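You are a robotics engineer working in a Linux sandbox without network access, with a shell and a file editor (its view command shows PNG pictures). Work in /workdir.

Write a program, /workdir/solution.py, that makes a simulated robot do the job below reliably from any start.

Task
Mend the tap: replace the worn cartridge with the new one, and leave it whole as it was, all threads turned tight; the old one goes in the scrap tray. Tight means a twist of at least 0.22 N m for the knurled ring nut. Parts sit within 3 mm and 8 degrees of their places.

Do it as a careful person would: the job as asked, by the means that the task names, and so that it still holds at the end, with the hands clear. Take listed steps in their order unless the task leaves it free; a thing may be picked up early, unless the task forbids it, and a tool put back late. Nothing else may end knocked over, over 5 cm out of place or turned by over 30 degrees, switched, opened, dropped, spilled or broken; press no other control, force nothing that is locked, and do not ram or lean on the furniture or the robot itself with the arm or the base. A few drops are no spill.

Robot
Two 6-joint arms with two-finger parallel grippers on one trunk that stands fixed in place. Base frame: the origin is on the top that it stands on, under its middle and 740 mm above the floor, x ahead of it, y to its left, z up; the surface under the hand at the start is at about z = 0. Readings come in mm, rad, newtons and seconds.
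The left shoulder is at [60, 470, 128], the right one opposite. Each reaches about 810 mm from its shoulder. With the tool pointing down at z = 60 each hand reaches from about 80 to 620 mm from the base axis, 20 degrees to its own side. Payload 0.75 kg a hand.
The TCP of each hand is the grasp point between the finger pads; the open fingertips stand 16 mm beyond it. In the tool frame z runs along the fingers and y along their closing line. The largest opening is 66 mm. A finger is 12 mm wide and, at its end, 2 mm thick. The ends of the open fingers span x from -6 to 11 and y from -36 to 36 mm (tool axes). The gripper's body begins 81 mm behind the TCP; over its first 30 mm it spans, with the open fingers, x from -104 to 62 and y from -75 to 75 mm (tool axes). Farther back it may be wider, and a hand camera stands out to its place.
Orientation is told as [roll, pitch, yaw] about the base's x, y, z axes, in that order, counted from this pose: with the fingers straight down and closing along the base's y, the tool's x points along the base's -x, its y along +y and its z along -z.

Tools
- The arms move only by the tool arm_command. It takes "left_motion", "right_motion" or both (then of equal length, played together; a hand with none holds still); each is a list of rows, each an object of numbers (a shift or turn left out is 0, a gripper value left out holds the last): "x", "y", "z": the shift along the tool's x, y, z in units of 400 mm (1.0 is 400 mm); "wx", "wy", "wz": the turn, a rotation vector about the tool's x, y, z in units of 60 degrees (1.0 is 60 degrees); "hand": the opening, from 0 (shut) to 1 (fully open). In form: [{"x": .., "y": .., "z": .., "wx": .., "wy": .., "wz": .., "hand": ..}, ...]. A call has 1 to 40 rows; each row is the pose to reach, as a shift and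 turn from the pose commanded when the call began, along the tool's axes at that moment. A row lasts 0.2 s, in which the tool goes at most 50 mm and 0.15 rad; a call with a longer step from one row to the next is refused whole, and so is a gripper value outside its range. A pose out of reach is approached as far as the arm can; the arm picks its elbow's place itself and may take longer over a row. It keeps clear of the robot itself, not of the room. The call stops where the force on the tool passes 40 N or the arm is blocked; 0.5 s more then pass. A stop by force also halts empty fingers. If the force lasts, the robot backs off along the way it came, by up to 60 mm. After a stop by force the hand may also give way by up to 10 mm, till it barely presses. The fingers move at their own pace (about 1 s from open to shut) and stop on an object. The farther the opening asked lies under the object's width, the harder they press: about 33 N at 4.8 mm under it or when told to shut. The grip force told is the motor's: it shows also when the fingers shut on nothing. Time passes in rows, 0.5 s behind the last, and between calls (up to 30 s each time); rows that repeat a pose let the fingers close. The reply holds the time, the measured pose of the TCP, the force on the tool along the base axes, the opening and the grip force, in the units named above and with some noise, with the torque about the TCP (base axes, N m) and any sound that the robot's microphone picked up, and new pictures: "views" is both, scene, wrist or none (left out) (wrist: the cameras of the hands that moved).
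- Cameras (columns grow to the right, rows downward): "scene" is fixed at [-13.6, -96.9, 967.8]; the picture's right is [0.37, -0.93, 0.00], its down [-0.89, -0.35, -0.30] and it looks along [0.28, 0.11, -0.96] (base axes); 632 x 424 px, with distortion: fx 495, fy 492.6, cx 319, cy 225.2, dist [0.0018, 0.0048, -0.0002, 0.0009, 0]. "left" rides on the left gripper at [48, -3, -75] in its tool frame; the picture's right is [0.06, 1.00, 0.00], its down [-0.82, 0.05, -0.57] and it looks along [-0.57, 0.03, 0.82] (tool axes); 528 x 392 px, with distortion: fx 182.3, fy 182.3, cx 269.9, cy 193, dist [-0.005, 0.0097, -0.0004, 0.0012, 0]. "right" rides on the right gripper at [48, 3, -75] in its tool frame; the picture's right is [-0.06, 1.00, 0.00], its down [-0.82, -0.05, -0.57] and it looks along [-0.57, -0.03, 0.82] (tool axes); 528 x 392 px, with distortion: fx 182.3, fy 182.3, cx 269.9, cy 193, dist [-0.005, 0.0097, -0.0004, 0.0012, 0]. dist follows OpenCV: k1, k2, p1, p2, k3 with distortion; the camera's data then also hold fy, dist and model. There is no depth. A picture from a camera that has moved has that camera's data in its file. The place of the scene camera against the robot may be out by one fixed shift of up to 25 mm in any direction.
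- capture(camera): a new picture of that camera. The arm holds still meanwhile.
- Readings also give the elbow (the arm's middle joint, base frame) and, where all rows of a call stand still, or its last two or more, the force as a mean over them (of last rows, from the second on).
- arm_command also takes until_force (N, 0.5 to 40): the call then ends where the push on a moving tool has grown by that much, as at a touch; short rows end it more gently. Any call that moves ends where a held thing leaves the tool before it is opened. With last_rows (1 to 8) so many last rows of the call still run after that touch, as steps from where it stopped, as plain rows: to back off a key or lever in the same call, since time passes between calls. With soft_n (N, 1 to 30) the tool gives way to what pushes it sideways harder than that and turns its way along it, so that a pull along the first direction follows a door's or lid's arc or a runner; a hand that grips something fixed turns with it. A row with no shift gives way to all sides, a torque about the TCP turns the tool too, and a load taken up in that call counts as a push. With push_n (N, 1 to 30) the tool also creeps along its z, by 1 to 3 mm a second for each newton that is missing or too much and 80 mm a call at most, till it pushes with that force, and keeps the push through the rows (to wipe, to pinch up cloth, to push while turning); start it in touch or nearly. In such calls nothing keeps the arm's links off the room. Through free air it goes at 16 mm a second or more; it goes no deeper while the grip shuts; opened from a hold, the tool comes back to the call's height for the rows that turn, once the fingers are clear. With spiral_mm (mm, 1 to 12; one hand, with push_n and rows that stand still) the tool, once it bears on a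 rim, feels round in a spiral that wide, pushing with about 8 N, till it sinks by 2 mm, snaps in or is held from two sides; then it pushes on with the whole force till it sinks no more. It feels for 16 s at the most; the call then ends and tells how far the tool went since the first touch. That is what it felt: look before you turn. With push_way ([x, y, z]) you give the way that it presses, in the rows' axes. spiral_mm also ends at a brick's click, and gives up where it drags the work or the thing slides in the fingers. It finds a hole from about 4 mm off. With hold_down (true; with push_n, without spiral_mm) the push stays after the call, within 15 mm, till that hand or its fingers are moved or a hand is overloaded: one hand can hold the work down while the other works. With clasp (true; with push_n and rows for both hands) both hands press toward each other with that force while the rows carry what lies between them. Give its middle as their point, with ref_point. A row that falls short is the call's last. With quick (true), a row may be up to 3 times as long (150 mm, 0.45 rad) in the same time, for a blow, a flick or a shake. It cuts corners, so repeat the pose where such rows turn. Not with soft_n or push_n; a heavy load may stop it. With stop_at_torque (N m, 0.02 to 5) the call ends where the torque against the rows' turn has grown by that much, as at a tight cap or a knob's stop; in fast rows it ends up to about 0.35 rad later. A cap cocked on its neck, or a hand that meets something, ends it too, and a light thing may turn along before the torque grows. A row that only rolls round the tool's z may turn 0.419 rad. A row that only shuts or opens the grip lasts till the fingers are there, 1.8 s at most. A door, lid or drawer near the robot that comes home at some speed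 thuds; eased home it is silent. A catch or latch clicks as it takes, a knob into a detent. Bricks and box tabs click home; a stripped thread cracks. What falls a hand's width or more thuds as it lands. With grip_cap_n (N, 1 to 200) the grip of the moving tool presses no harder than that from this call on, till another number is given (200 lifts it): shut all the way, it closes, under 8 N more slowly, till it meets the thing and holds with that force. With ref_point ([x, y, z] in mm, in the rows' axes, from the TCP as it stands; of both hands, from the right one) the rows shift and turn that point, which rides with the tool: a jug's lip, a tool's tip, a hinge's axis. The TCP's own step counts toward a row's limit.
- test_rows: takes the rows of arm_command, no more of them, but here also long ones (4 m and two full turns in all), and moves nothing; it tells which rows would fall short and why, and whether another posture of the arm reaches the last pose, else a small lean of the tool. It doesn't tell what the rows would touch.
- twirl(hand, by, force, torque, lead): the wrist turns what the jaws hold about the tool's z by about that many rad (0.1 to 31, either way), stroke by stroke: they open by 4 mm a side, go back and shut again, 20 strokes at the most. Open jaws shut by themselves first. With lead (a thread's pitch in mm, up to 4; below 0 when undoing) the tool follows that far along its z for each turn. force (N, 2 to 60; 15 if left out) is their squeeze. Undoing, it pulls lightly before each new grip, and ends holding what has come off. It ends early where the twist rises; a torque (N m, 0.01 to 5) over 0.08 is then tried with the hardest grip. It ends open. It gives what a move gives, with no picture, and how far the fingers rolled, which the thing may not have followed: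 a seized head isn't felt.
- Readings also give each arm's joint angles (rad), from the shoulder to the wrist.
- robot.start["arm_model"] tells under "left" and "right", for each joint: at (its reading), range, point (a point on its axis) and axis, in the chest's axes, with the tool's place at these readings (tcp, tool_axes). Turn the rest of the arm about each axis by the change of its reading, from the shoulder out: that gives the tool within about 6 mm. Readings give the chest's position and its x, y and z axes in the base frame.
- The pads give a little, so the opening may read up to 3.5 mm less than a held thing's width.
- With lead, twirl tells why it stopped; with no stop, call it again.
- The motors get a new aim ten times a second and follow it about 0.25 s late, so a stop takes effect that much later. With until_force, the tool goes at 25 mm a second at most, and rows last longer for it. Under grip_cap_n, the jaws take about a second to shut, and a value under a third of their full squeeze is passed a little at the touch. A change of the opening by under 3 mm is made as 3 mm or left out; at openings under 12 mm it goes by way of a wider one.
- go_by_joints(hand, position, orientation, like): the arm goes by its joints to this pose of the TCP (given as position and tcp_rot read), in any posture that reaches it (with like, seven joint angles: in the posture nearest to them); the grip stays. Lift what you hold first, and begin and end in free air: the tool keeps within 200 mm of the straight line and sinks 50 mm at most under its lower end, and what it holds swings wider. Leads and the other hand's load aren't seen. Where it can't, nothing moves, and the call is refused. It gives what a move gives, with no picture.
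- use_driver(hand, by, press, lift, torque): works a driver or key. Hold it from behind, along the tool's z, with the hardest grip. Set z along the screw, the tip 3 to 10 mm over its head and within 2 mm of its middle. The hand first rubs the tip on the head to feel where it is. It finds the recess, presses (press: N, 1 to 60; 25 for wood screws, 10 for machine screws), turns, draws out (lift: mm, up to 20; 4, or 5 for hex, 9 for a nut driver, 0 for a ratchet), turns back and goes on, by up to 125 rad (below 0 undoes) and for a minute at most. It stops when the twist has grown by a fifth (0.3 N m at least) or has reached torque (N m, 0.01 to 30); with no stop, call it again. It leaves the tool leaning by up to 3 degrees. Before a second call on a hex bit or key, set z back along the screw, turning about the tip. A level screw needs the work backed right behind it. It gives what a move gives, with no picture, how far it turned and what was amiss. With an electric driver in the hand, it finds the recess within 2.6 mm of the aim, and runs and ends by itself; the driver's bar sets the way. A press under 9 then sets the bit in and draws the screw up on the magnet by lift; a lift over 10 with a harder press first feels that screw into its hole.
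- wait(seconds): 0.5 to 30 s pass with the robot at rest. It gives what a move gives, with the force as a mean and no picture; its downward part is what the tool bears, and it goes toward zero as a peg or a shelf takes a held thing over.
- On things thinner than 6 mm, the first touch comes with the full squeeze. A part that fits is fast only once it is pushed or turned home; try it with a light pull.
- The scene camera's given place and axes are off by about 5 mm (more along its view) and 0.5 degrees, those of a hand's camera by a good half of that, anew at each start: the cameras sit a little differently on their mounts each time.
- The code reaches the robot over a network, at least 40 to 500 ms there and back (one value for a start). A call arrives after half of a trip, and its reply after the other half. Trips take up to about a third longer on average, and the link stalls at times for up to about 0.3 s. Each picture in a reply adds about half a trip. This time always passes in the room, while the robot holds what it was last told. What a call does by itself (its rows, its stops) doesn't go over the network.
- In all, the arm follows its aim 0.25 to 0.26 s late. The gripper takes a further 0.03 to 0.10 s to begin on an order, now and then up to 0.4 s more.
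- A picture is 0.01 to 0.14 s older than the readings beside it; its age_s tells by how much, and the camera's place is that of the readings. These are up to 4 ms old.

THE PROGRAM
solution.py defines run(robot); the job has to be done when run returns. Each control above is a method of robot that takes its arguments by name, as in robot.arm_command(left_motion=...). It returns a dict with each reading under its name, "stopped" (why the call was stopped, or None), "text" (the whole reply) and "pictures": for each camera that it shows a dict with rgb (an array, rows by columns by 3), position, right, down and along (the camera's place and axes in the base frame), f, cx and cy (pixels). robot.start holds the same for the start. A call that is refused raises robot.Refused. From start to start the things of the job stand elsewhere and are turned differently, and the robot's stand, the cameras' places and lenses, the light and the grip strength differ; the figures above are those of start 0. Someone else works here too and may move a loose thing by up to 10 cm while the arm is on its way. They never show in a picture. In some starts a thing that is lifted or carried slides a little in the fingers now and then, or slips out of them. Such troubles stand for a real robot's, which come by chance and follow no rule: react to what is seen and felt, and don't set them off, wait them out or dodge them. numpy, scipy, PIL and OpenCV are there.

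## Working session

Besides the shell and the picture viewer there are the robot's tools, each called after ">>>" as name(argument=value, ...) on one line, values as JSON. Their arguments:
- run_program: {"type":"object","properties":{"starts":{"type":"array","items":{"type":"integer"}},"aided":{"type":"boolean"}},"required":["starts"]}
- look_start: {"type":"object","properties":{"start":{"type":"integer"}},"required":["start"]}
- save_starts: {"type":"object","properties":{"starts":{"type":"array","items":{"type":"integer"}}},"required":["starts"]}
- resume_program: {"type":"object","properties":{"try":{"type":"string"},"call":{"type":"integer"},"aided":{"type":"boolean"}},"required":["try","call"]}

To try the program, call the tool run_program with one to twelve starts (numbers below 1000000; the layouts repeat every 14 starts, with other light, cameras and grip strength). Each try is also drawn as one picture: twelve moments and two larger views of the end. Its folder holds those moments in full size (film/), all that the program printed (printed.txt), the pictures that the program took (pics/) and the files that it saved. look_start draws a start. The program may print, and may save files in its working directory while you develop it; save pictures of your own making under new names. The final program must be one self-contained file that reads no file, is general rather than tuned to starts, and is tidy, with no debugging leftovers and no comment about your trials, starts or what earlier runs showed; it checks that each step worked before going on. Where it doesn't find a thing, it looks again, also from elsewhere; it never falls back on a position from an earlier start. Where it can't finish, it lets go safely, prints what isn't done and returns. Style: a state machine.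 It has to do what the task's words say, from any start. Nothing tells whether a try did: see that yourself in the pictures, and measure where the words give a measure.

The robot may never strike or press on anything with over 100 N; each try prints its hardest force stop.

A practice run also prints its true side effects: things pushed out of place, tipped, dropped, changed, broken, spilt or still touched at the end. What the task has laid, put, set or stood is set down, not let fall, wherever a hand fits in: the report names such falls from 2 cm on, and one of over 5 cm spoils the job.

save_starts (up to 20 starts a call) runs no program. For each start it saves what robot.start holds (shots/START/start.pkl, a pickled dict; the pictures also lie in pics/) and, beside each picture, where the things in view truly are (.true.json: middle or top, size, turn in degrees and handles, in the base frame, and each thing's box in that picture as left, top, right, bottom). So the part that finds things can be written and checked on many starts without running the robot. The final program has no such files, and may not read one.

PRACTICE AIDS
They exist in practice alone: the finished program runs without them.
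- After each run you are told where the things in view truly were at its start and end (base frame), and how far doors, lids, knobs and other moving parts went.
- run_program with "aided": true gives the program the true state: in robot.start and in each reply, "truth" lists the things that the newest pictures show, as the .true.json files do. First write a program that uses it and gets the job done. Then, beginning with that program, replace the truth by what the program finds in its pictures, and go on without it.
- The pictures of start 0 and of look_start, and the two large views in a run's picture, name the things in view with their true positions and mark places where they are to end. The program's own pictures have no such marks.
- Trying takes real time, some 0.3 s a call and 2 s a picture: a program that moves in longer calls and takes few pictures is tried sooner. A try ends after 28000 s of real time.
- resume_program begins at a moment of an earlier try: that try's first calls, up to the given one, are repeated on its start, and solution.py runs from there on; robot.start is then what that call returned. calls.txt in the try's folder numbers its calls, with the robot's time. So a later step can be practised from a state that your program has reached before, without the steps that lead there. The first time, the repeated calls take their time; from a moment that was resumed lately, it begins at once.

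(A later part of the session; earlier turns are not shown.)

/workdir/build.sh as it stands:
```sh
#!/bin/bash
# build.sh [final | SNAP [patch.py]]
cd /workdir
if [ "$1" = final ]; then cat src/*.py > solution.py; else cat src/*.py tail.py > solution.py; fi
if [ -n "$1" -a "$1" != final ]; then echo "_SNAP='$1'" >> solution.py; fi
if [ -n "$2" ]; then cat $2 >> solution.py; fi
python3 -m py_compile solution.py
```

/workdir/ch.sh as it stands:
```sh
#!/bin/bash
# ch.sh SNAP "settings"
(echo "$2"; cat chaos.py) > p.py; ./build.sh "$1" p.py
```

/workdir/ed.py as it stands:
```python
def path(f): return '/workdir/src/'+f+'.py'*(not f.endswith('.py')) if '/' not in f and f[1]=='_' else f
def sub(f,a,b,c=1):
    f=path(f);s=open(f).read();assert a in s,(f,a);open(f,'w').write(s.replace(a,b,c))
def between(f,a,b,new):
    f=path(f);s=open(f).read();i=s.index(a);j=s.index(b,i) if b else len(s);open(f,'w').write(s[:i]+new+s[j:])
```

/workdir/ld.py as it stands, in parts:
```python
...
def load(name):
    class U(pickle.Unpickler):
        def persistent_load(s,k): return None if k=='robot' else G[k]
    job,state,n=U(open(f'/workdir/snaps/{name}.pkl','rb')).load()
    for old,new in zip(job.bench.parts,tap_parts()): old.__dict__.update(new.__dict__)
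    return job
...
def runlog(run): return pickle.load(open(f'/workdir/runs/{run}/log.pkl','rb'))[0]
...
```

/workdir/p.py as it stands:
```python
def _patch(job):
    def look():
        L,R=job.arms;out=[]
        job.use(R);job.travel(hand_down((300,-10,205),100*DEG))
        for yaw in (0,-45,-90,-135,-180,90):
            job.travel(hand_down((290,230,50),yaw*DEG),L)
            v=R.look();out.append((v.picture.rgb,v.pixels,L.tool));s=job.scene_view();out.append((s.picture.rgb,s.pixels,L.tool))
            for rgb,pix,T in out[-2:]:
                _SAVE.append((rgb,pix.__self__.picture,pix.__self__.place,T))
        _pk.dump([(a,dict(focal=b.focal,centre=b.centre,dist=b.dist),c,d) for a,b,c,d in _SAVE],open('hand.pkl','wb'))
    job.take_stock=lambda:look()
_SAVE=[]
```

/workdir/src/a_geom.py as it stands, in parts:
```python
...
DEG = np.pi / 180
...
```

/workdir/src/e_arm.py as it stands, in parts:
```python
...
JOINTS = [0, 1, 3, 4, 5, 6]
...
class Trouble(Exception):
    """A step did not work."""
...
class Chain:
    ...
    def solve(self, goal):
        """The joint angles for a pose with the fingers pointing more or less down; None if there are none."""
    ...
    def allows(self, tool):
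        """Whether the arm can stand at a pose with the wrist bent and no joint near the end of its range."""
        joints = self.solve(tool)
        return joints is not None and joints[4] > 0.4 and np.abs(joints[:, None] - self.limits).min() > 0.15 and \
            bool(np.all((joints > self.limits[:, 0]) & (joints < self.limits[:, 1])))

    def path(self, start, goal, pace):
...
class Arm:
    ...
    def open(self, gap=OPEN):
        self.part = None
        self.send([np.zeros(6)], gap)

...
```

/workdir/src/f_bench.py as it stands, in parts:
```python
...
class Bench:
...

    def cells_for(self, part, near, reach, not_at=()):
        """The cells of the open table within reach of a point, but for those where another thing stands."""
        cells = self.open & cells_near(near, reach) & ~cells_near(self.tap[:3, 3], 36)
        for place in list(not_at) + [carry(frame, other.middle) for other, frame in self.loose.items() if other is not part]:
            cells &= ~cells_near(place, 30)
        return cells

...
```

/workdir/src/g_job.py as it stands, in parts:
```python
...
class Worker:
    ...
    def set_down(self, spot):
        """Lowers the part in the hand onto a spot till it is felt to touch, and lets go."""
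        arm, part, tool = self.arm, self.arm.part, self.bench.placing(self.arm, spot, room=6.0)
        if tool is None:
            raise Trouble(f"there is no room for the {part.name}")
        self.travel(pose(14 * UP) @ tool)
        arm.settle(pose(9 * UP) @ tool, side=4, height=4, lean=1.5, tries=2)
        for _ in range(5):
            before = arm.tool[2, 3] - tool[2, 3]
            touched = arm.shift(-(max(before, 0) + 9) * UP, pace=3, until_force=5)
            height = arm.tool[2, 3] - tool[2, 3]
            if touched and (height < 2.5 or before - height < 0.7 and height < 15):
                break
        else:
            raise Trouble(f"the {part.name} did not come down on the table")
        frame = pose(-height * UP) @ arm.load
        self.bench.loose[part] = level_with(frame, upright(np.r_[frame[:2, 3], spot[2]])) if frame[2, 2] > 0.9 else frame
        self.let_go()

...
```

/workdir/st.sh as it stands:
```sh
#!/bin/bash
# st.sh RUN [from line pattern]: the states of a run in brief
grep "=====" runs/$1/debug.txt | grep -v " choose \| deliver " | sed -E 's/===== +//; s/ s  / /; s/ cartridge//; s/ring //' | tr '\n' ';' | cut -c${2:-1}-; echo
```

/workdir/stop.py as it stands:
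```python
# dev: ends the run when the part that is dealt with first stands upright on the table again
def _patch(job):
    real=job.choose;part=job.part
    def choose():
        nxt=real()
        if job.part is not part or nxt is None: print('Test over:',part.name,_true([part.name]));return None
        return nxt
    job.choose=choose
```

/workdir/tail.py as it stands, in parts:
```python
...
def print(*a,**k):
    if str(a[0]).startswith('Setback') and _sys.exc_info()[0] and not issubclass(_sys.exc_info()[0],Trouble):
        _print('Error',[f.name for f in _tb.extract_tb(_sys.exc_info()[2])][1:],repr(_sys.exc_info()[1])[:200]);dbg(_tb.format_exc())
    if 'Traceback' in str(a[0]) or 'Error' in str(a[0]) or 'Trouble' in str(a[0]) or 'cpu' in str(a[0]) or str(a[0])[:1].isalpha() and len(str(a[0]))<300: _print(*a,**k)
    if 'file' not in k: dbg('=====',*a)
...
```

```bash
cd /workdir && cut -c1-230 runs/039_start5/debug.txt | head -90
```

```text
=====    217 s  fetch lever
77 219.6 go<travel<fetch r 7 [ 0.7 -5.9 13.3] 33  | [327.8 -70.8  95.3] 124  F [-5.9 -8.5 -0.8] Tz 0.0 gap 65.7  
78 220.5 look<look<fetch r 1 [0. 0. 0.] 0  | [327.9 -70.7  95.3] 124  F [-4.9 -7.6 -1.1] Tz 0.02 gap 65.7  
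       find_again ['lever'] [346.3 -75.5  17.5] axis [-82. -57.  -0.] 1v yaw -55.5 share [0.76] 97 rise 0 score 0.5 ('TRUE', [346.0, -107.0, 17.0], 90)
79 222.2 go<take_hold<fetch r 3 [10.5  1.9 30. ] 1  | [331.5 -82.7  57.2] 124  F [ 6.5  9.8 -0.7] Tz 0.01 gap 65.7  
80 223.2 step<settle<take_hold<fetch r 1 [-6.  -1.8  2.7] 0  | [331.4 -79.8  60.6] 124  F [-3.8 -5.9 -2. ] Tz 0.03 gap 65.7  
81 224.5 go<take_hold<fetch r 3 [ 6.8  0.7 29.1] 0  | [333.  -80.1  37.6] 124  F [1.  0.  3.7] Tz 0.04 gap 65.7  
82 225.4 step<settle<take_hold<fetch r 1 [ 0.9 -1.6  8.4] 0  | [334.1 -79.6  29.7] 124  F [0.9 1.2 4.2] Tz -0.07 gap 65.7  
83 226.9 close_on<take_hold<fetch r 1 [0. 0. 0.] 0  | [334.5 -79.8  28.1] 124  F [0.8 0.8 4.8] Tz -0.04 gap 24.4  
84 228.2 go<fetch r 3 [ -1.2  -3.9 -31.9] 0  | [335.1 -81.4  43.6] 124  F [ 0.4  1.1 -5.2] Tz -0.01 gap 24.4  
85 229.1 look<look<fetch r 1 [0. 0. 0.] 0  | [335.3 -81.3  44.1] 124  F [ 0.5  1.4 -6.9] Tz 0.02 gap 24.4  
       find_held ['lever'] [  4.  -12.    8.5] axis [  1. 100.  -6.] 1v yaw 0.9 share [0.72] 69 rise 0 score 0.57 ('TRUE', [348.0, -107.0, 33.0], 94)
=====    229 s  deliver lever
=====    229 s  park lever
86 235.1 go<travel<park r 18 [ 42.3  57.2 -11.6] 74  | [ 311.4 -146.2   57.4] 51  F [ 5.7  8.  -2.5] Tz 0.07 gap 24.4  
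87 239.4 go<travel<park r 18 [ 70.6 -22.  -70.3] 77  | [ 286.2 -214.5  134.3] -26  F [ 4.6  6.4 -0.9] Tz 0.02 gap 24.4  
88 243.8 go<travel<park r 18 [-19.9 -41.1  78.3] 45  | [ 276.6 -252.8   60.9] -71  F [ 4.7  5.2 -1.8] Tz -0.04 gap 24.4  
89 245.5 go<travel<park r 10 [-14.2  12.4   0.9] 1  | [ 275.7 -251.4   57.6] -70  F [ 3.3  5.  -3. ] Tz -0.07 gap 24.4  
90 246.4 look<look<park r 1 [0. 0. 0.] 0  | [ 275.8 -251.4   57.7] -69  F [ 4.8  4.9 -1.3] Tz -0.04 gap 24.4  
       find_held ['lever'] [ -3.4 -11.6   4. ] axis [  2. 100.  -7.] 1v yaw 0.6 share [0.39] 67 rise 0 score 0.16 ('TRUE', [267.0, -219.0, 46.0], 54)
91 248.3 go<travel<set_down<park r 8 [-14.6  -9.9  19.6] -1  | [ 272.5 -256.1   48.8] -69  F [-1.1  0.   2.2] Tz -0.01 gap 24.4  
92 249.2 step<settle<set_down<park r 4 [-6.3  5.3 17.1] 1  | [ 272.8 -257.    48.2] -69  F [-2.1 -1.4  1.8] Tz 0.0 gap 24.4  
93 250.2 step<settle<set_down<park r 4 [-6.7  5.4 16.6] 1  | [ 272.8 -257.5   47.9] -69  F [-1.2  0.   0.1] Tz 0.0 gap 24.4  
94 251.5 step<shift<set_down<park r 10 [ -2.9 -13.1  25.6] 0 {'until_force': 5} | [ 274.6 -257.    46.3] -69  F [-1.3  0.9  3.3] Tz -0.08 gap 24.4  
95 252.8 step<shift<set_down<park r 10 [ -2.7 -12.5  24.2] 0 {'until_force': 5} | [ 276.2 -257.5   42.8] -68  F [-1.   0.9  3.9] Tz -0.09 gap 24.4  
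96 254.1 step<shift<set_down<park r 9 [ -2.3 -10.8  21.4] 0 {'until_force': 5} | [ 277.  -259.    38.2] -68  F [-1.7 -0.5  3.6] Tz 0.0 gap 24.4  
97 255.4 step<shift<set_down<park r 7 [-1.8 -8.7 17.6] 0 {'until_force': 5} | [ 277.8 -259.2   35.2] -68  F [-1.6 -0.1  2. ] Tz 0.01 gap 24.4  
98 256.7 step<shift<set_down<park r 6 [-1.6 -7.3 15.2] 0 {'until_force': 5} | [ 278.4 -260.8   30.9] -68  F [-3.4 -0.7  4.8] Tz -0.12 gap 24.4  
===== Setback: the lever did not come down on the table
=====    257 s  recover lever
99 258.1 go<recover r 3 [  4.6  17.2 -23.1] 0  | [ 281.8 -260.2   53.2] -70  F [ 1.6  0.4 -6.3] Tz 0.14 gap 24.4  
100 259.0 look<look<recover r 1 [0. 0. 0.] 0  | [ 281.7 -260.    54.5] -70  F [ 2.5  0.6 -6.9] Tz 0.15 gap 24.4  
       find_held ['lever'] [ 28.7 -12.6  15.8] axis [  3. 100.   8.] 1v yaw 179.9 share [0.44] 99 rise 0 score 0.19 ('TRUE', [272.0, -228.0, 42.0], 57)
=====    259 s  deliver lever
=====    259 s  park lever
101 262.3 go<travel<park r 9 [19.7 -5.3 -6.2] 0  | [ 279.  -258.8   47.6] -69  F [ 0.9 -0.1  1.7] Tz 0.01 gap 24.4  
102 263.2 look<look<park r 1 [0. 0. 0.] 0  | [ 278.9 -258.9   47.4] -69  F [0.6 0.  3. ] Tz -0.01 gap 24.4  
       find_held ['lever'] [ -3.5 -11.7   3.7] axis [  1. 100.  -8.] 1v yaw 1.3 share [0.41] 66 rise 0 score 0.12 ('TRUE', [269.0, -227.0, 35.0], 55)
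103 265.4 go<travel<set_down<park r 8 [ 11.8 -14.1   6.8] 0  | [ 277.5 -260.4   46.5] -69  F [ 3.9  2.9 -2.5] Tz 0.11 gap 24.4  
104 266.3 step<settle<set_down<park r 4 [16.9 -5.3  8.2] 1  | [ 277.4 -260.5   46.5] -69  F [ 4.6  4.  -3.1] Tz 0.15 gap 24.4  
105 267.2 step<settle<set_down<park r 4 [15.7 -5.3  8.3] 1  | [ 277.5 -260.2   47.1] -68  F [ 5.1  3.5 -2.7] Tz 0.14 gap 24.4  
106 268.5 step<shift<set_down<park r 10 [ -2.4 -13.1  24.8] 0 {'until_force': 5} | [ 278.7 -261.7   46.6] -68  F [-1.7 -1.   0.4] Tz -0.01 gap 24.4  
107 269.8 step<shift<set_down<park r 10 [ -2.3 -12.9  24.4] 0 {'until_force': 5} | [ 280.3 -262.7   43.5] -69  F [-2.7 -0.3  1.3] Tz -0.09 gap 24.4  
108 271.1 step<shift<set_down<park r 9 [ -2.2 -11.3  21.9] 0 {'until_force': 5} | [ 281.3 -261.8   40.6] -67  F [-0.4 -0.8  4.7] Tz -0.07 gap 24.4  
109 272.4 step<shift<set_down<park r 8 [ -1.7 -10.   19.5] 0 {'until_force': 5} | [ 282.7 -264.    37.2] -68  F [-0.6  0.7  0.8] Tz 0.01 gap 24.4  
110 273.7 step<shift<set_down<park r 7 [-1.6 -8.4 16.8] 0 {'until_force': 5} | [ 283.8 -266.    33. ] -68  F [-2.7 -1.7  1. ] Tz 0.02 gap 24.4  
===== Setback: the lever did not come down on the table
=====    274 s  recover lever
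111 275.0 go<recover r 3 [  4.3  17.6 -22.9] 0  | [ 286.  -264.7   57.9] -69  F [ 1.2 -0.5 -7. ] Tz 0.14 gap 24.4  
112 275.9 look<look<recover r 1 [0. 0. 0.] 0  | [ 286.  -264.5   58.4] -69  F [ 2.2  0.4 -6.3] Tz 0.17 gap 24.4  
       find_held ['lever'] [  3.6 -11.2  11.9] axis [  5. 100.  -6.] 1v yaw -1.4 share [0.66] 86 rise 0 score 0.14 ('TRUE', [276.0, -233.0, 46.0], 56)
=====    276 s  deliver lever
=====    276 s  park lever
113 279.2 go<travel<park r 8 [25.1 -9.  -4.6] 1  | [ 283.3 -263.3   46.9] -68  F [2.4 0.2 0.9] Tz 0.09 gap 24.4  
114 280.1 look<look<park r 1 [0. 0. 0.] 0  | [ 283.2 -263.4   46.8] -68  F [2.  0.7 2.1] Tz 0.11 gap 24.4  
       find_held ['lever'] [ -3.5 -11.5   2.7] axis [  2. 100.  -8.] 1v yaw 0.4 share [0.42] 64 rise 0 score 0.19 ('TRUE', [273.0, -232.0, 34.0], 55)
115 282.3 go<travel<set_down<park r 8 [ 17.8 -15.8   4.7] 0  | [ 281.3 -264.3   47.2] -69  F [ 4.2  3.5 -3.3] Tz 0.11 gap 24.4  
116 283.2 step<settle<set_down<park r 4 [22.  -7.2  7.1] 2  | [ 281.3 -264.4   47.2] -69  F [ 4.4  3.  -2.8] Tz 0.15 gap 24.4  
117 284.1 step<settle<set_down<park r 4 [20.9 -7.3  7.1] 2  | [ 281.  -264.6   47.1] -69  F [ 3.8  2.7 -4.6] Tz 0.22 gap 24.4  
118 285.4 step<shift<set_down<park r 10 [ -2.2 -13.2  24.7] 0 {'until_force': 5} | [ 282.4 -265.5   46.9] -68  F [0.7 2.9 1.8] Tz -0.12 gap 24.4  
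119 286.7 step<shift<set_down<park r 10 [ -2.  -13.2  24.5] 0 {'until_force': 5} | [ 283.8 -266.5   44.7] -68  F [-0.6  1.4  2. ] Tz -0.06 gap 24.4  
120 288.1 step<shift<set_down<park r 9 [ -2.  -12.1  22.7] 0 {'until_force': 5} | [ 284.4 -266.6   41.2] -67  F [0.6 1.5 3.4] Tz -0.04 gap 24.4  
121 289.2 step<shift<set_down<park r 8 [ -1.6 -10.4  19.8] 0 {'until_force': 5} | [ 285.2 -267.9   39.5] -67  F [-0.8  0.4  3.7] Tz -0.09 gap 24.4  
122 290.3 step<shift<set_down<park r 7 [-1.5 -9.6 18.5] 0 {'until_force': 5} | [ 286.1 -268.9   37.5] -67  F [-0.8  0.5  2.4] Tz -0.05 gap 24.4  
===== Setback: the lever did not come down on the table
=====    290 s  recover lever
123 291.6 go<recover r 3 [  3.8  18.1 -22.6] 0  | [ 287.  -268.8   60. ] -69  F [ 2.4  0.2 -7.4] Tz 0.19 gap 24.4  
124 292.5 look<look<recover r 1 [0. 0. 0.] 0  | [ 287.  -268.7   60.2] -69  F [ 1.6  0.7 -7. ] Tz 0.2 gap 24.4  
       find_held ['lever'] [ -1.6 -12.    0.2] axis [  1. 100.  -7.] 1v yaw 0.4 share [0.54] 65 rise 0 score 0.11 ('TRUE', [277.0, -237.0, 47.0], 55)
=====    292 s  deliver lever
=====    292 s  park lever
125 295.5 go<travel<park r 8 [25.7  3.3  4.1] 1  | [ 286.4 -269.    48. ] -68  F [0.5 1.1 1.7] Tz -0.06 gap 24.4  
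126 296.4 look<look<park r 1 [0. 0. 0.] 0  | [ 286.3 -269.1   47.8] -68  F [ 0.1  0.8 -0.5] Tz 0.08 gap 24.4  
       find_held ['lever'] [ -3.  -11.8   2.1] axis [  2. 100.  -8.] 1v yaw 0.6 share [0.58] 65 rise 0 score 0.22 ('TRUE', [276.0, -237.0, 35.0], 54)
127 298.6 go<travel<set_down<park r 8 [20.6 -5.6 12.1] 1  | [ 285.3 -269.6   47.8] -68  F [ 3.4  2.4 -1.6] Tz 0.17 gap 24.4  
128 299.5 step<settle<set_down<park r 4 [24.4  3.1 13.5] 3  | [ 285.3 -269.8   47.6] -68  F [ 3.7  2.5 -2.7] Tz 0.26 gap 24.4  
129 300.4 step<settle<set_down<park r 4 [23.4  3.3 13.5] 3  | [ 285.2 -269.9   47.7] -68  F [ 3.9  2.3 -3.1] Tz 0.24 gap 24.4  
130 301.6 step<shift<set_down<park r 10 [ -2.  -13.7  25. ] 0 {'until_force': 5} | [ 285.8 -269.6   48.2] -67  F [0.4 0.8 1.5] Tz -0.07 gap 24.4  
131 302.9 step<shift<set_down<park r 10 [ -1.9 -14.1  25.3] 0 {'until_force': 5} | [ 287.2 -270.3   45.6] -68  F [-2.2  0.2  2.3] Tz -0.14 gap 24.4  
132 304.0 step<shift<set_down<park r 9 [ -2.  -12.7  23.3] 0 {'until_force': 5} | [ 287.8 -270.7   44.4] -67  F [-1.4  2.3  3.8] Tz -0.11 gap 24.4  
133 305.1 step<shift<set_down<park r 9 [ -1.8 -12.2  22.3] 0 {'until_force': 5} | [ 288.4 -273.    40.8] -67  F [-2.4 -1.7  1.9] Tz 0.04 gap 24.4  
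134 306.5 step<shift<set_down<park r 8 [ -1.5 -10.3  19.4] 0 {'until_force': 5} | [ 289.8 -274.    38.4] -67  F [-1.2 -0.7  1.4] Tz -0.04 gap 24.4  
===== Setback: the lever did not come down on the table
=====    306 s  recover lever
135 307.8 go<recover r 3 [  3.5  18.4 -22.4] 0  | [ 292.4 -273.8   60.6] -69  F [ 2.4 -0.5 -7.4] Tz 0.22 gap 24.4  
136 308.7 look<look<recover r 1 [0. 0. 0.] 0  | [ 292.4 -273.4   61.6] -69  F [ 1.6  1.5 -5.6] Tz 0.13 gap 24.4  
       find_held ['lever'] [  0.2 -11.6   7.3] axis [  4. 100.  -8.] 1v yaw -1.0 share [0.56] 82 rise 0 score 0.21 ('TRUE', [282.0, -242.0, 49.0], 54)
=====    309 s  deliver lever
=====    309 s  park lever
137 312.0 go<travel<park r 8 [31.8 -0.4  3.1] 2  | [ 290.7 -272.7   49.3] -68  F [0.4 1.2 1.7] Tz -0.19 gap 24.4  
```

```bash
cd /workdir && python3 - <<'E'
from ld import *
np.set_printoptions(precision=2)
log=runlog('039_start5');job=load('037_start5_76');arm=job.arms[1];print(arm.chain.limits.T,arm.offsets/DEG)
for k in range(13,25):
    r=log[k][2];print(k+76,r['right_joint angles'],r['right_position'],r['right_tcp_rot'],r['right_wrist_torque'],[l for l in r['text'].split('\n') if not l.startswith(('left','right','chest','t:'))])
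E
python3 pic.py 039_start5 90 102 2>&1 | tail -2
```

```text
[[-3.05 -1.82  0.03 -3.05 -1.83 -3.05]
 [ 3.05  1.22  3.11  3.05  2.2   3.05]] [ 1.9   1.1  -0.99 -5.2  -1.41  0.85]
89 [0.988, -0.227, 0.0, 2.587, -0.864, 0.468, 3.039] [274.5, -268.8, 53.2] [0.574, 0.033, -1.317] [-0.17, 0.03, -0.07] []
90 [0.99, -0.227, 0.0, 2.588, -0.873, 0.468, 3.039] [274.6, -268.8, 53.3] [0.578, 0.028, -1.311] [-0.19, 0.03, -0.04] []
91 [0.986, -0.213, 0.0, 2.606, -0.888, 0.454, 3.04] [271.4, -273.6, 44.8] [0.56, 0.011, -1.297] [-0.29, -0.09, -0.01] []
92 [0.983, -0.213, 0.0, 2.608, -0.881, 0.454, 3.039] [271.6, -274.4, 44.2] [0.557, 0.014, -1.304] [-0.31, -0.08, 0.0] []
93 [0.981, -0.213, 0.0, 2.608, -0.876, 0.454, 3.039] [271.5, -274.8, 43.9] [0.555, 0.016, -1.309] [-0.17, -0.03, 0.0] []
94 [0.972, -0.204, 0.0, 2.608, -0.897, 0.438, 3.039] [273.6, -274.4, 42.5] [0.558, 0.012, -1.297] [-0.28, -0.02, -0.08] []
95 [0.962, -0.19, 0.0, 2.608, -0.908, 0.426, 3.039] [275.3, -275.0, 39.2] [0.553, 0.009, -1.293] [-0.25, -0.04, -0.09] []
96 [0.953, -0.175, 0.0, 2.608, -0.911, 0.415, 3.039] [276.2, -276.4, 34.9] [0.545, 0.005, -1.291] [-0.31, -0.06, 0.0] []
97 [0.941, -0.162, 0.0, 2.608, -0.915, 0.4, 3.039] [277.1, -276.6, 32.1] [0.537, 0.009, -1.293] [-0.3, -0.1, 0.01] []
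98 [0.932, -0.148, 0.0, 2.609, -0.918, 0.389, 3.039] [277.7, -278.1, 28.1] [0.527, 0.007, -1.295] [-0.24, 0.03, -0.12] []
99 [0.927, -0.22, 0.0, 2.58, -0.754, 0.449, 2.885] [279.3, -276.5, 49.1] [0.531, 0.028, -1.318] [0.17, -0.07, 0.14] []
100 [0.929, -0.225, 0.0, 2.578, -0.749, 0.452, 2.882] [279.2, -276.3, 50.3] [0.532, 0.03, -1.319] [0.18, -0.07, 0.15] []
```

View /workdir/runs/039_start5/film.png

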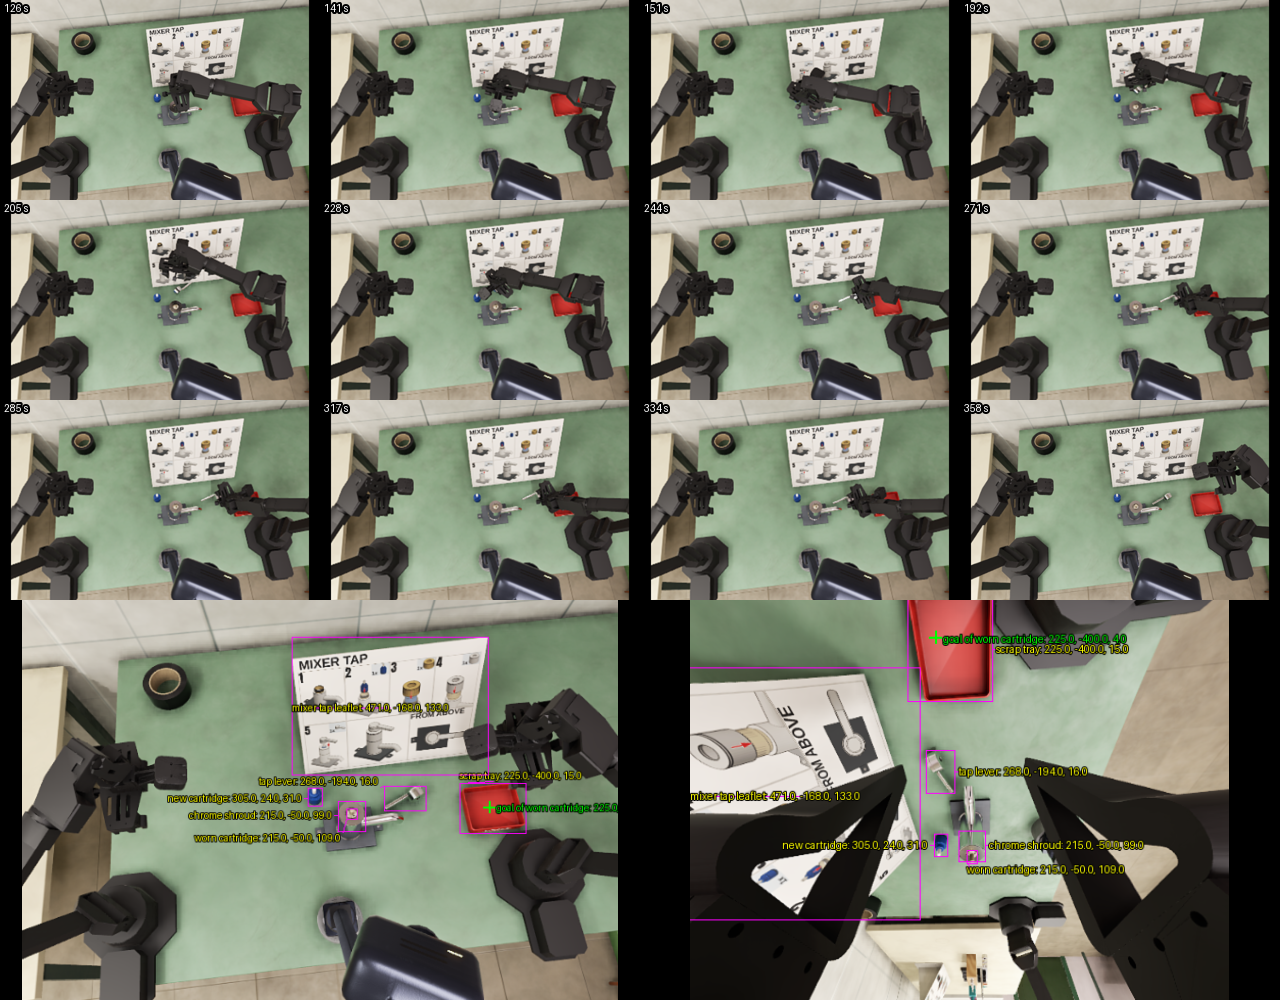

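```bash
cd /workdir && ls runs | tail -42 | tr '\n' ' '; python3 - <<'E'
from ld import *
np.set_printoptions(precision=2)
import glob
for f in sorted(glob.glob('runs/02[5-9]*/log.pkl')+glob.glob('runs/03*/log.pkl'))[-16:]:
    log=pickle.load(open(f,'rb'))[0]
    J=np.array([r[s+'_joint angles'] for _,_,r in log if isinstance(r,dict) and 'left_joint angles' in r for s in('left','right')])[:,JOINTS]
    print(f[5:-8],J.min(0),J.max(0))
E
```

```text
023_start1 023_start2 023_start3 023_start5 023_start6 023_start7 024_start6 025_start1 025_start10 025_start2 025_start5 025_start7 025_start8 026_start6 027_start107 027_start109 027_start110 027_start111 028_start107 029_start3 029_start4 030_start3 030_start4 031_start112 031_start113 031_start114 031_start115 031_start116 031_start117 032_start115 032_start116 032_start117 033_start0 033_start1 033_start5 033_start6 034_start6 035_start0 036_start1 037_start5 038_start4 039_start5 031_start112 [ 0.69 -0.48  0.81 -0.04  0.83 -2.73] [1.46 0.8  2.32 0.05 1.89 2.68]
031_start113 [ 0.   -0.49  0.59 -0.02  0.76 -2.75] [1.65 0.76 2.47 0.08 1.91 2.67]
031_start114 [ 0.67 -0.49  0.69 -0.06  0.77 -0.86] [1.62 0.86 2.48 0.05 1.9  2.63]
031_start115 [ 0.68 -0.48  0.68 -0.08  0.82 -2.73] [1.5  0.78 2.26 0.04 1.96 2.69]
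031_start116 [-0.   -0.5   0.78 -0.05  0.83 -2.78] [1.25 0.81 2.62 0.07 1.9  2.67]
031_start117 [ 0.   -0.57  0.73 -0.08  0.83 -2.73] [1.41 0.78 2.65 0.14 1.9  2.71]
033_start0 [-0.63 -0.55  0.27 -0.06  0.55 -2.69] [1.41 0.94 2.81 1.73 2.07 2.32]
033_start1 [ 0.6  -0.5   0.57 -0.76  0.87 -2.67] [1.48 0.55 2.04 1.26 2.05 2.11]
033_start5 [-0.49 -0.55  0.24 -0.06  1.09 -2.68] [1.43 0.88 2.44 0.13 2.   2.7 ]
033_start6 [-0.   -0.53  0.23 -0.08  1.12 -2.84] [1.45 1.04 2.13 0.08 2.02 2.69]
034_start6 [ 0.68 -0.49  0.24 -0.55  1.19 -2.63] [1.3  1.1  2.03 0.09 1.99 2.69]
035_start0 [ 0.69 -0.48  1.14 -1.73  0.65 -1.95] [1.44 0.41 2.57 0.04 1.87 2.49]
036_start1 [ 0.36 -0.5   1.25 -0.22  0.49 -2.26] [1.45 0.58 2.18 1.22 1.86 2.57]
037_start5 [ 0.67 -0.5   0.89  0.03  1.26 -1.78] [1.29 0.54 1.94 0.1  1.86 2.69]
038_start4 [-0.   -0.49  0.25 -0.06  0.93 -2.27] [1.22 0.83 2.11 0.05 2.08 2.64]
039_start5 [ 0.68 -0.49  1.33 -1.03  0.38 -1.78] [1.07 0.49 2.63 0.11 1.86 3.04]
```

```bash
cd /workdir && python3 - <<'E'
from ed import *
sub('e_arm','''        """Whether the arm can stand at a pose with the wrist bent and no joint near the end of its range."""
        joints = self.solve(tool)
        return joints is not None and joints[4] > 0.4 and np.abs(joints[:, None] - self.limits).min() > 0.15 and \\
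            bool(np.all((joints > self.limits[:, 0]) & (joints < self.limits[:, 1])))
''','''        """Whether the arm can stand at a pose with the wrist bent and no joint near the end of its range.  With the
        forearm turned, small moves swing the wrist's joints widely."""
        joints = self.solve(tool)
        if joints is None or joints[4] < 0.5:
            return False
        spare = np.minimum(joints - self.limits[:, 0], self.limits[:, 1] - joints)
        return bool(np.all(spare > 0.15 + 0.25 * abs(joints[3]) * (np.arange(6) > 2)))
''')
sub('g_job','''        else:
            raise Trouble(f"the {part.name} did not come down on the table")
''','''        else:
            self.bench.shun(spot)
            raise Trouble(f"the {part.name} did not come down on the table")
''')
sub('f_bench','''    def cells_for(''','''    def shun(self, spot):
        """Has a spot left out when a free one is sought."""
        self.fixtures.append((spot[0], spot[1], 10, -10))

    def cells_for(''')
E
./build.sh 037_start5_76 stop.py
```

```text
(no output)
```

>>> resume_program(try="037_start5", call=76, aided=true)

```text
start 5: the program ran to its end; ended at 345 s after 47 calls; force stops 0; side effects: none; picture: runs/040_start5/film.png
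truly, at the start (base frame, mm): new cartridge middle [305.0, 24.0, 31.0], turned 59.0 degrees; chrome shroud middle [215.0, -50.0, 99.0], turned -90.0 degrees; tap lever middle [215.0, -82.0, 137.0], turned -90.0 degrees; scrap tray top [225.0, -400.0, 4.0], turned -90.0 degrees; scrap tray middle [225.0, -400.0, 15.0], turned -90.0 degrees; mixer tap leaflet middle [471.0, -168.0, 133.0], turned -89.0 degrees
truly, at the end (base frame, mm): new cartridge middle [305.0, 24.0, 31.0], turned 59.0 degrees; chrome shroud middle [215.0, -50.0, 99.0], turned -90.0 degrees; tap lever middle [127.0, -265.0, 13.0], turned -81.0 degrees; worn cartridge middle [215.0, -50.0, 109.0], turned -90.0 degrees; scrap tray top [225.0, -400.0, 4.0], turned -90.0 degrees; scrap tray middle [225.0, -400.0, 15.0], turned -90.0 degrees; mixer tap leaflet middle [471.0, -168.0, 133.0], turned -89.0 degrees
Test over: lever ('TRUE', [127.0, -265.0, 13.0], 0)
Not done: these are not in their places: worn cartridge, new cartridge, ring nut, shroud, lever.
cpu 36
```

```bash
cd /workdir && cp -r src src_040 && ./ch.sh "" "SEED=2;DROPS='lever0 shroud0 ring0 worn0 new1 ring1 shroud1 lever1';OFF=(0,14);LEAN=(0,35);AWAY=0.6"
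```

```text
(no output)
```

>>> run_program(starts=[0,1,5,6], aided=true)

```text
start 0: the program ran to its end; ended at 1004 s after 214 calls; force stops 0; side effects: none; picture: runs/041_start0/film.png
truly, at the start (base frame, mm): new cartridge middle [325.0, 1.0, 31.0], turned 120.0 degrees; chrome shroud middle [215.0, 50.0, 99.0], turned -90.0 degrees; tap lever middle [215.0, 18.0, 137.0], turned -90.0 degrees; scrap tray top [212.0, -259.0, 4.0], turned -172.0 degrees; scrap tray middle [212.0, -259.0, 15.0], turned -172.0 degrees; mixer tap leaflet middle [569.0, -110.0, 133.0], turned -110.0 degrees
truly, at the end (base frame, mm): new cartridge middle [325.0, 1.0, 31.0], turned 120.0 degrees; chrome shroud middle [215.0, 50.0, 99.0], turned -90.0 degrees; tap lever middle [-26.0, 73.0, 13.0], turned 27.0 degrees; worn cartridge middle [215.0, 50.0, 109.0], turned -90.0 degrees; scrap tray top [212.0, -259.0, 4.0], turned -172.0 degrees; scrap tray middle [212.0, -259.0, 15.0], turned -172.0 degrees
Dropped lever off 81 lean 4 from 151
Setback: the lever is not where it was
Setback: the right arm fell short of its goal
Setback: there is no free way for the hand
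Setback: there is no free way for the hand
Setback: there is no free way for the hand
Setback: there is no free way for the hand
Setback: there is no free way for the hand
Not done: these are not in their places: worn cartridge, new cartridge, ring nut, shroud, lever.
cpu 576

start 1: the program ran to its end; ended at 3216 s after 600 calls; force stops 0; side effects: none; picture: runs/041_start1/film.png
truly, at the start (base frame, mm): new cartridge middle [130.0, -47.0, 31.0], turned 175.0 degrees; chrome shroud middle [165.0, 100.0, 99.0], turned -90.0 degrees; tap lever middle [165.0, 68.0, 137.0], turned -90.0 degrees; scrap tray top [122.0, -197.0, 4.0], turned -130.0 degrees; mixer tap leaflet middle [412.0, -135.0, 133.0], turned -75.0 degrees; scrap tray middle [122.0, -197.0, 15.0], turned -130.0 degrees
truly, at the end (base frame, mm): new cartridge middle [130.0, -47.0, 31.0], turned 175.0 degrees; knurled ring nut middle [165.0, 100.0, 100.0], turned -90.0 degrees; chrome shroud middle [165.0, 100.0, 99.0], turned -90.0 degrees; tap lever middle [281.0, -28.0, 19.0], turned -79.0 degrees; worn cartridge middle [165.0, 100.0, 109.0], turned -90.0 degrees; scrap tray top [122.0, -197.0, 4.0], turned -130.0 degrees; scrap tray middle [122.0, -197.0, 15.0], turned -130.0 degrees; mixer tap leaflet middle [414.0, -135.0, 133.0], turned -76.0 degrees
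Dropped lever off 114 lean 17 from 90
Setback: the lever is not where it was
Setback: the left arm fell short of its goal
Setback: the left arm fell short of its goal
Setback: the left arm fell short of its goal
Setback: the left arm fell short of its goal
Setback: no hand can get at the lever
Setback: no hand can get at the lever
Setback: no hand can get at the lever
Setback: no hand can get at the lever
Setback: no hand can get at the lever
Not done: these are not in their places: worn cartridge, new cartridge, ring nut, shroud, lever.
cpu 1734

start 5: the program ran to its end; ended at 1920 s after 731 calls; force stops 0; side effects: none; picture: runs/041_start5/film.png
truly, at the start (base frame, mm): new cartridge middle [305.0, 24.0, 31.0], turned 59.0 degrees; chrome shroud middle [215.0, -50.0, 99.0], turned -90.0 degrees; tap lever middle [215.0, -82.0, 137.0], turned -90.0 degrees; scrap tray top [225.0, -400.0, 4.0], turned -90.0 degrees; scrap tray middle [225.0, -400.0, 15.0], turned -90.0 degrees; mixer tap leaflet middle [471.0, -168.0, 133.0], turned -89.0 degrees
truly, at the end (base frame, mm): new cartridge middle [215.0, -49.0, 109.0], turned 173.0 degrees; chrome shroud middle [215.0, -50.0, 99.0], turned 136.0 degrees; tap lever middle [155.0, -32.0, 13.0], turned -58.0 degrees; worn cartridge middle [224.0, -400.0, 35.0], turned -147.0 degrees; scrap tray top [225.0, -400.0, 4.0], turned -90.0 degrees; scrap tray middle [225.0, -400.0, 15.0], turned -90.0 degrees; mixer tap leaflet middle [474.0, -168.0, 133.0], turned -90.0 degrees
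Dropped lever off 103 lean 12 from 129
Setback: the lever is not where it was
Dropped shroud off 70 lean 9 from 130
Setback: the shroud is not where it was
Dropped ring nut off 76 lean 8 from 143
Setback: the ring nut is not where it was
Dropped worn cartridge off 82 lean 4 from 42
Setback: the worn cartridge is not where it was
Dropped new cartridge off 3 lean 0 from 111
Setback: the new cartridge slipped in the fingers
Setback: the new cartridge is not where it was
Dropped ring nut off 120 lean 12 from 149
Setback: the ring nut is not where it was
Dropped shroud off 10 lean 1 from 150
Dropped lever off 102 lean 26 from 27
Setback: the lever is not where it was
Not done: these are not in their places: lever.
cpu 399

start 6: the program ran to its end; ended at 368 s after 85 calls; force stops 0; side effects: none; picture: runs/041_start6/film.png
truly, at the start (base frame, mm): new cartridge middle [175.0, -190.0, 31.0], turned -55.0 degrees; chrome shroud middle [215.0, -50.0, 99.0], turned -90.0 degrees; tap lever middle [215.0, -82.0, 137.0], turned -90.0 degrees; scrap tray top [225.0, -400.0, 4.0], turned -90.0 degrees; scrap tray middle [225.0, -400.0, 15.0], turned -90.0 degrees; mixer tap leaflet middle [484.0, -307.0, 133.0], turned -87.0 degrees
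truly, at the end (base frame, mm): new cartridge middle [175.0, -190.0, 31.0], turned -55.0 degrees; chrome shroud middle [215.0, -50.0, 99.0], turned -90.0 degrees; tap lever middle [67.0, -25.0, 13.0], turned -126.0 degrees; worn cartridge middle [215.0, -50.0, 109.0], turned -90.0 degrees; scrap tray top [225.0, -400.0, 4.0], turned -90.0 degrees; scrap tray middle [225.0, -400.0, 15.0], turned -90.0 degrees
Dropped lever off 14 lean 2 from 151
Setback: the lever is not where it was
Setback: there is no room for the lever
Setback: there is no room for the lever
Setback: there is no room for the lever
Setback: there is no room for the lever
Setback: there is no room for the lever
Not done: these are not in their places: worn cartridge, new cartridge, ring nut, shroud, lever.
cpu 737
```

```bash
cd /workdir; for s in 0 1 5 6; do echo "--- $s"; ./st.sh 041_start$s | cut -c1-2200; done
```

```text
--- 0
0 survey ;44 take_stock ;58 take_off lever;68 lift_off lever;Dropped lever off 81 lean 4 from 151;78 recover lever;81 take_off lever;100 missing lever;Setback: the lever is not where it was;100 recover lever;105 search lever;Setback: the right arm fell short of its goal;240 recover lever;241 search lever;972 fetch lever;Setback: there is no free way for the hand;985 recover lever;989 fetch lever;Setback: there is no free way for the hand;989 recover lever;992 fetch lever;Setback: there is no free way for the hand;992 recover lever;996 fetch lever;Setback: there is no free way for the hand;996 recover lever;1000 fetch lever;Setback: there is no free way for the hand;Not done: these are not in their places: worn, new cartridge, nut, shroud, lever.;cpu 576;

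--- 1
0 survey ;48 take_stock ;63 take_off lever;73 lift_off lever;Dropped lever off 114 lean 17 from 90;86 recover lever;90 take_off lever;114 missing lever;Setback: the lever is not where it was;114 recover lever;119 search lever;Setback: the left arm fell short of its goal;909 recover lever;911 search lever;Setback: the left arm fell short of its goal;1634 recover lever;1636 search lever;Setback: the left arm fell short of its goal;2418 recover lever;2421 search lever;Setback: the left arm fell short of its goal;2424 recover lever;2426 search lever;3170 fetch lever;Setback: no hand can get at the lever;3170 recover lever;3200 fetch lever;Setback: no hand can get at the lever;3200 recover lever;3203 fetch lever;Setback: no hand can get at the lever;3203 recover lever;3206 fetch lever;Setback: no hand can get at the lever;3206 recover lever;3210 fetch lever;Setback: no hand can get at the lever;Not done: these are not in their places: worn, new cartridge, nut, shroud, lever.;cpu 1734;

--- 5
0 survey ;56 take_stock ;76 take_off lever;84 lift_off lever;Dropped lever off 103 lean 12 from 129;97 recover lever;100 take_off lever;126 missing lever;Setback: the lever is not where it was;126 recover lever;131 search lever;162 fetch lever;231 park lever;249 take_off shroud;260 lift_off shroud;Dropped shroud off 70 lean 9 from 130;278 recover shroud;281 take_off shroud;306 missing shroud;Setback: the shroud is not where it was;306 recover shroud;319 search shroud;348 fetch shroud;383 park shroud;409 unscrew nut;482 lift_off nut;Dropped nut off 76 lean 8 from 143;509 recover nut;512 unscrew nut;538 missing nut;Setback: the nut is not where it was;538 recover nut;555 search nut;587 fetch nut;629 park nut;658 search nut;680 fetch nut;717 park nut;733 search nut;755 fetch nut;783 park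 nut;794 take_off worn;813 lift_off worn;Dropped worn off 82 lean 4 from 42;826 recover worn;829 take_off worn;856 missing worn;Setback: the worn is not where it was;856 recover worn;884 search worn;913 fetch worn;958 scrap worn;977 check_tray worn;978 fetch new;Dropped new off 3 lean 0 from 111;1016 recover new;1018 park new;Setback: the new slipped in the fingers;1022 recover new;1025 check_seat new;1050 missing new;Setback: the new is not where it was;1050 recover new;1067 search new;1094 fetch new;1128 park new;1154 fetch new;1166 put_on new;1200 check_seat new;it sits -0.5 mm over its seat;1202 fetch nut;Dropped nut off 120 lean 12 from 149;1226 recover nut;1230 tighten nut;1255 missing nut;Setback: the nut is not where it was;1255 recover nut;1272 search nut;1299 fetch nut;1336 put_on nut;1388 tighten nut;the nut took a twist of 0.46 N m;1498 fetch shroud;1517 park shroud;1530 search shroud;1550 fetch shroud;1579 park shroud;1602 search shroud;1622 fetch shroud;1656 park shroud;1676 fetch shroud;Dropped shroud off 10 lean 1 from 150;1705 recover shroud;1708 check_seat shroud;it sits 28.1 mm over its seat;1733 take_off shroud;1795 lift_off shroud;1799 put_on shroud;1837 check_seat shroud;it sits 2.3 mm over its seat and has snapped in;1839 fetch lever;Dropped lever off 102 lean 26 from 27;1868 recover lever;1871 check_seat lever;1905 missing lever;Setback: the lever is not wher

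--- 6
0 survey ;52 take_stock ;72 take_off lever;79 lift_off lever;Dropped lever off 14 lean 2 from 151;90 recover lever;92 take_off lever;116 missing lever;Setback: the lever is not where it was;116 recover lever;121 search lever;160 fetch lever;202 park lever;Setback: there is no room for the lever;202 recover lever;234 park lever;Setback: there is no room for the lever;234 recover lever;266 park lever;Setback: there is no room for the lever;266 recover lever;298 park lever;Setback: there is no room for the lever;298 recover lever;330 park lever;Setback: there is no room for the lever;Not done: these are not in their places: worn, new cartridge, nut, shroud, lever.;cpu 737;
```

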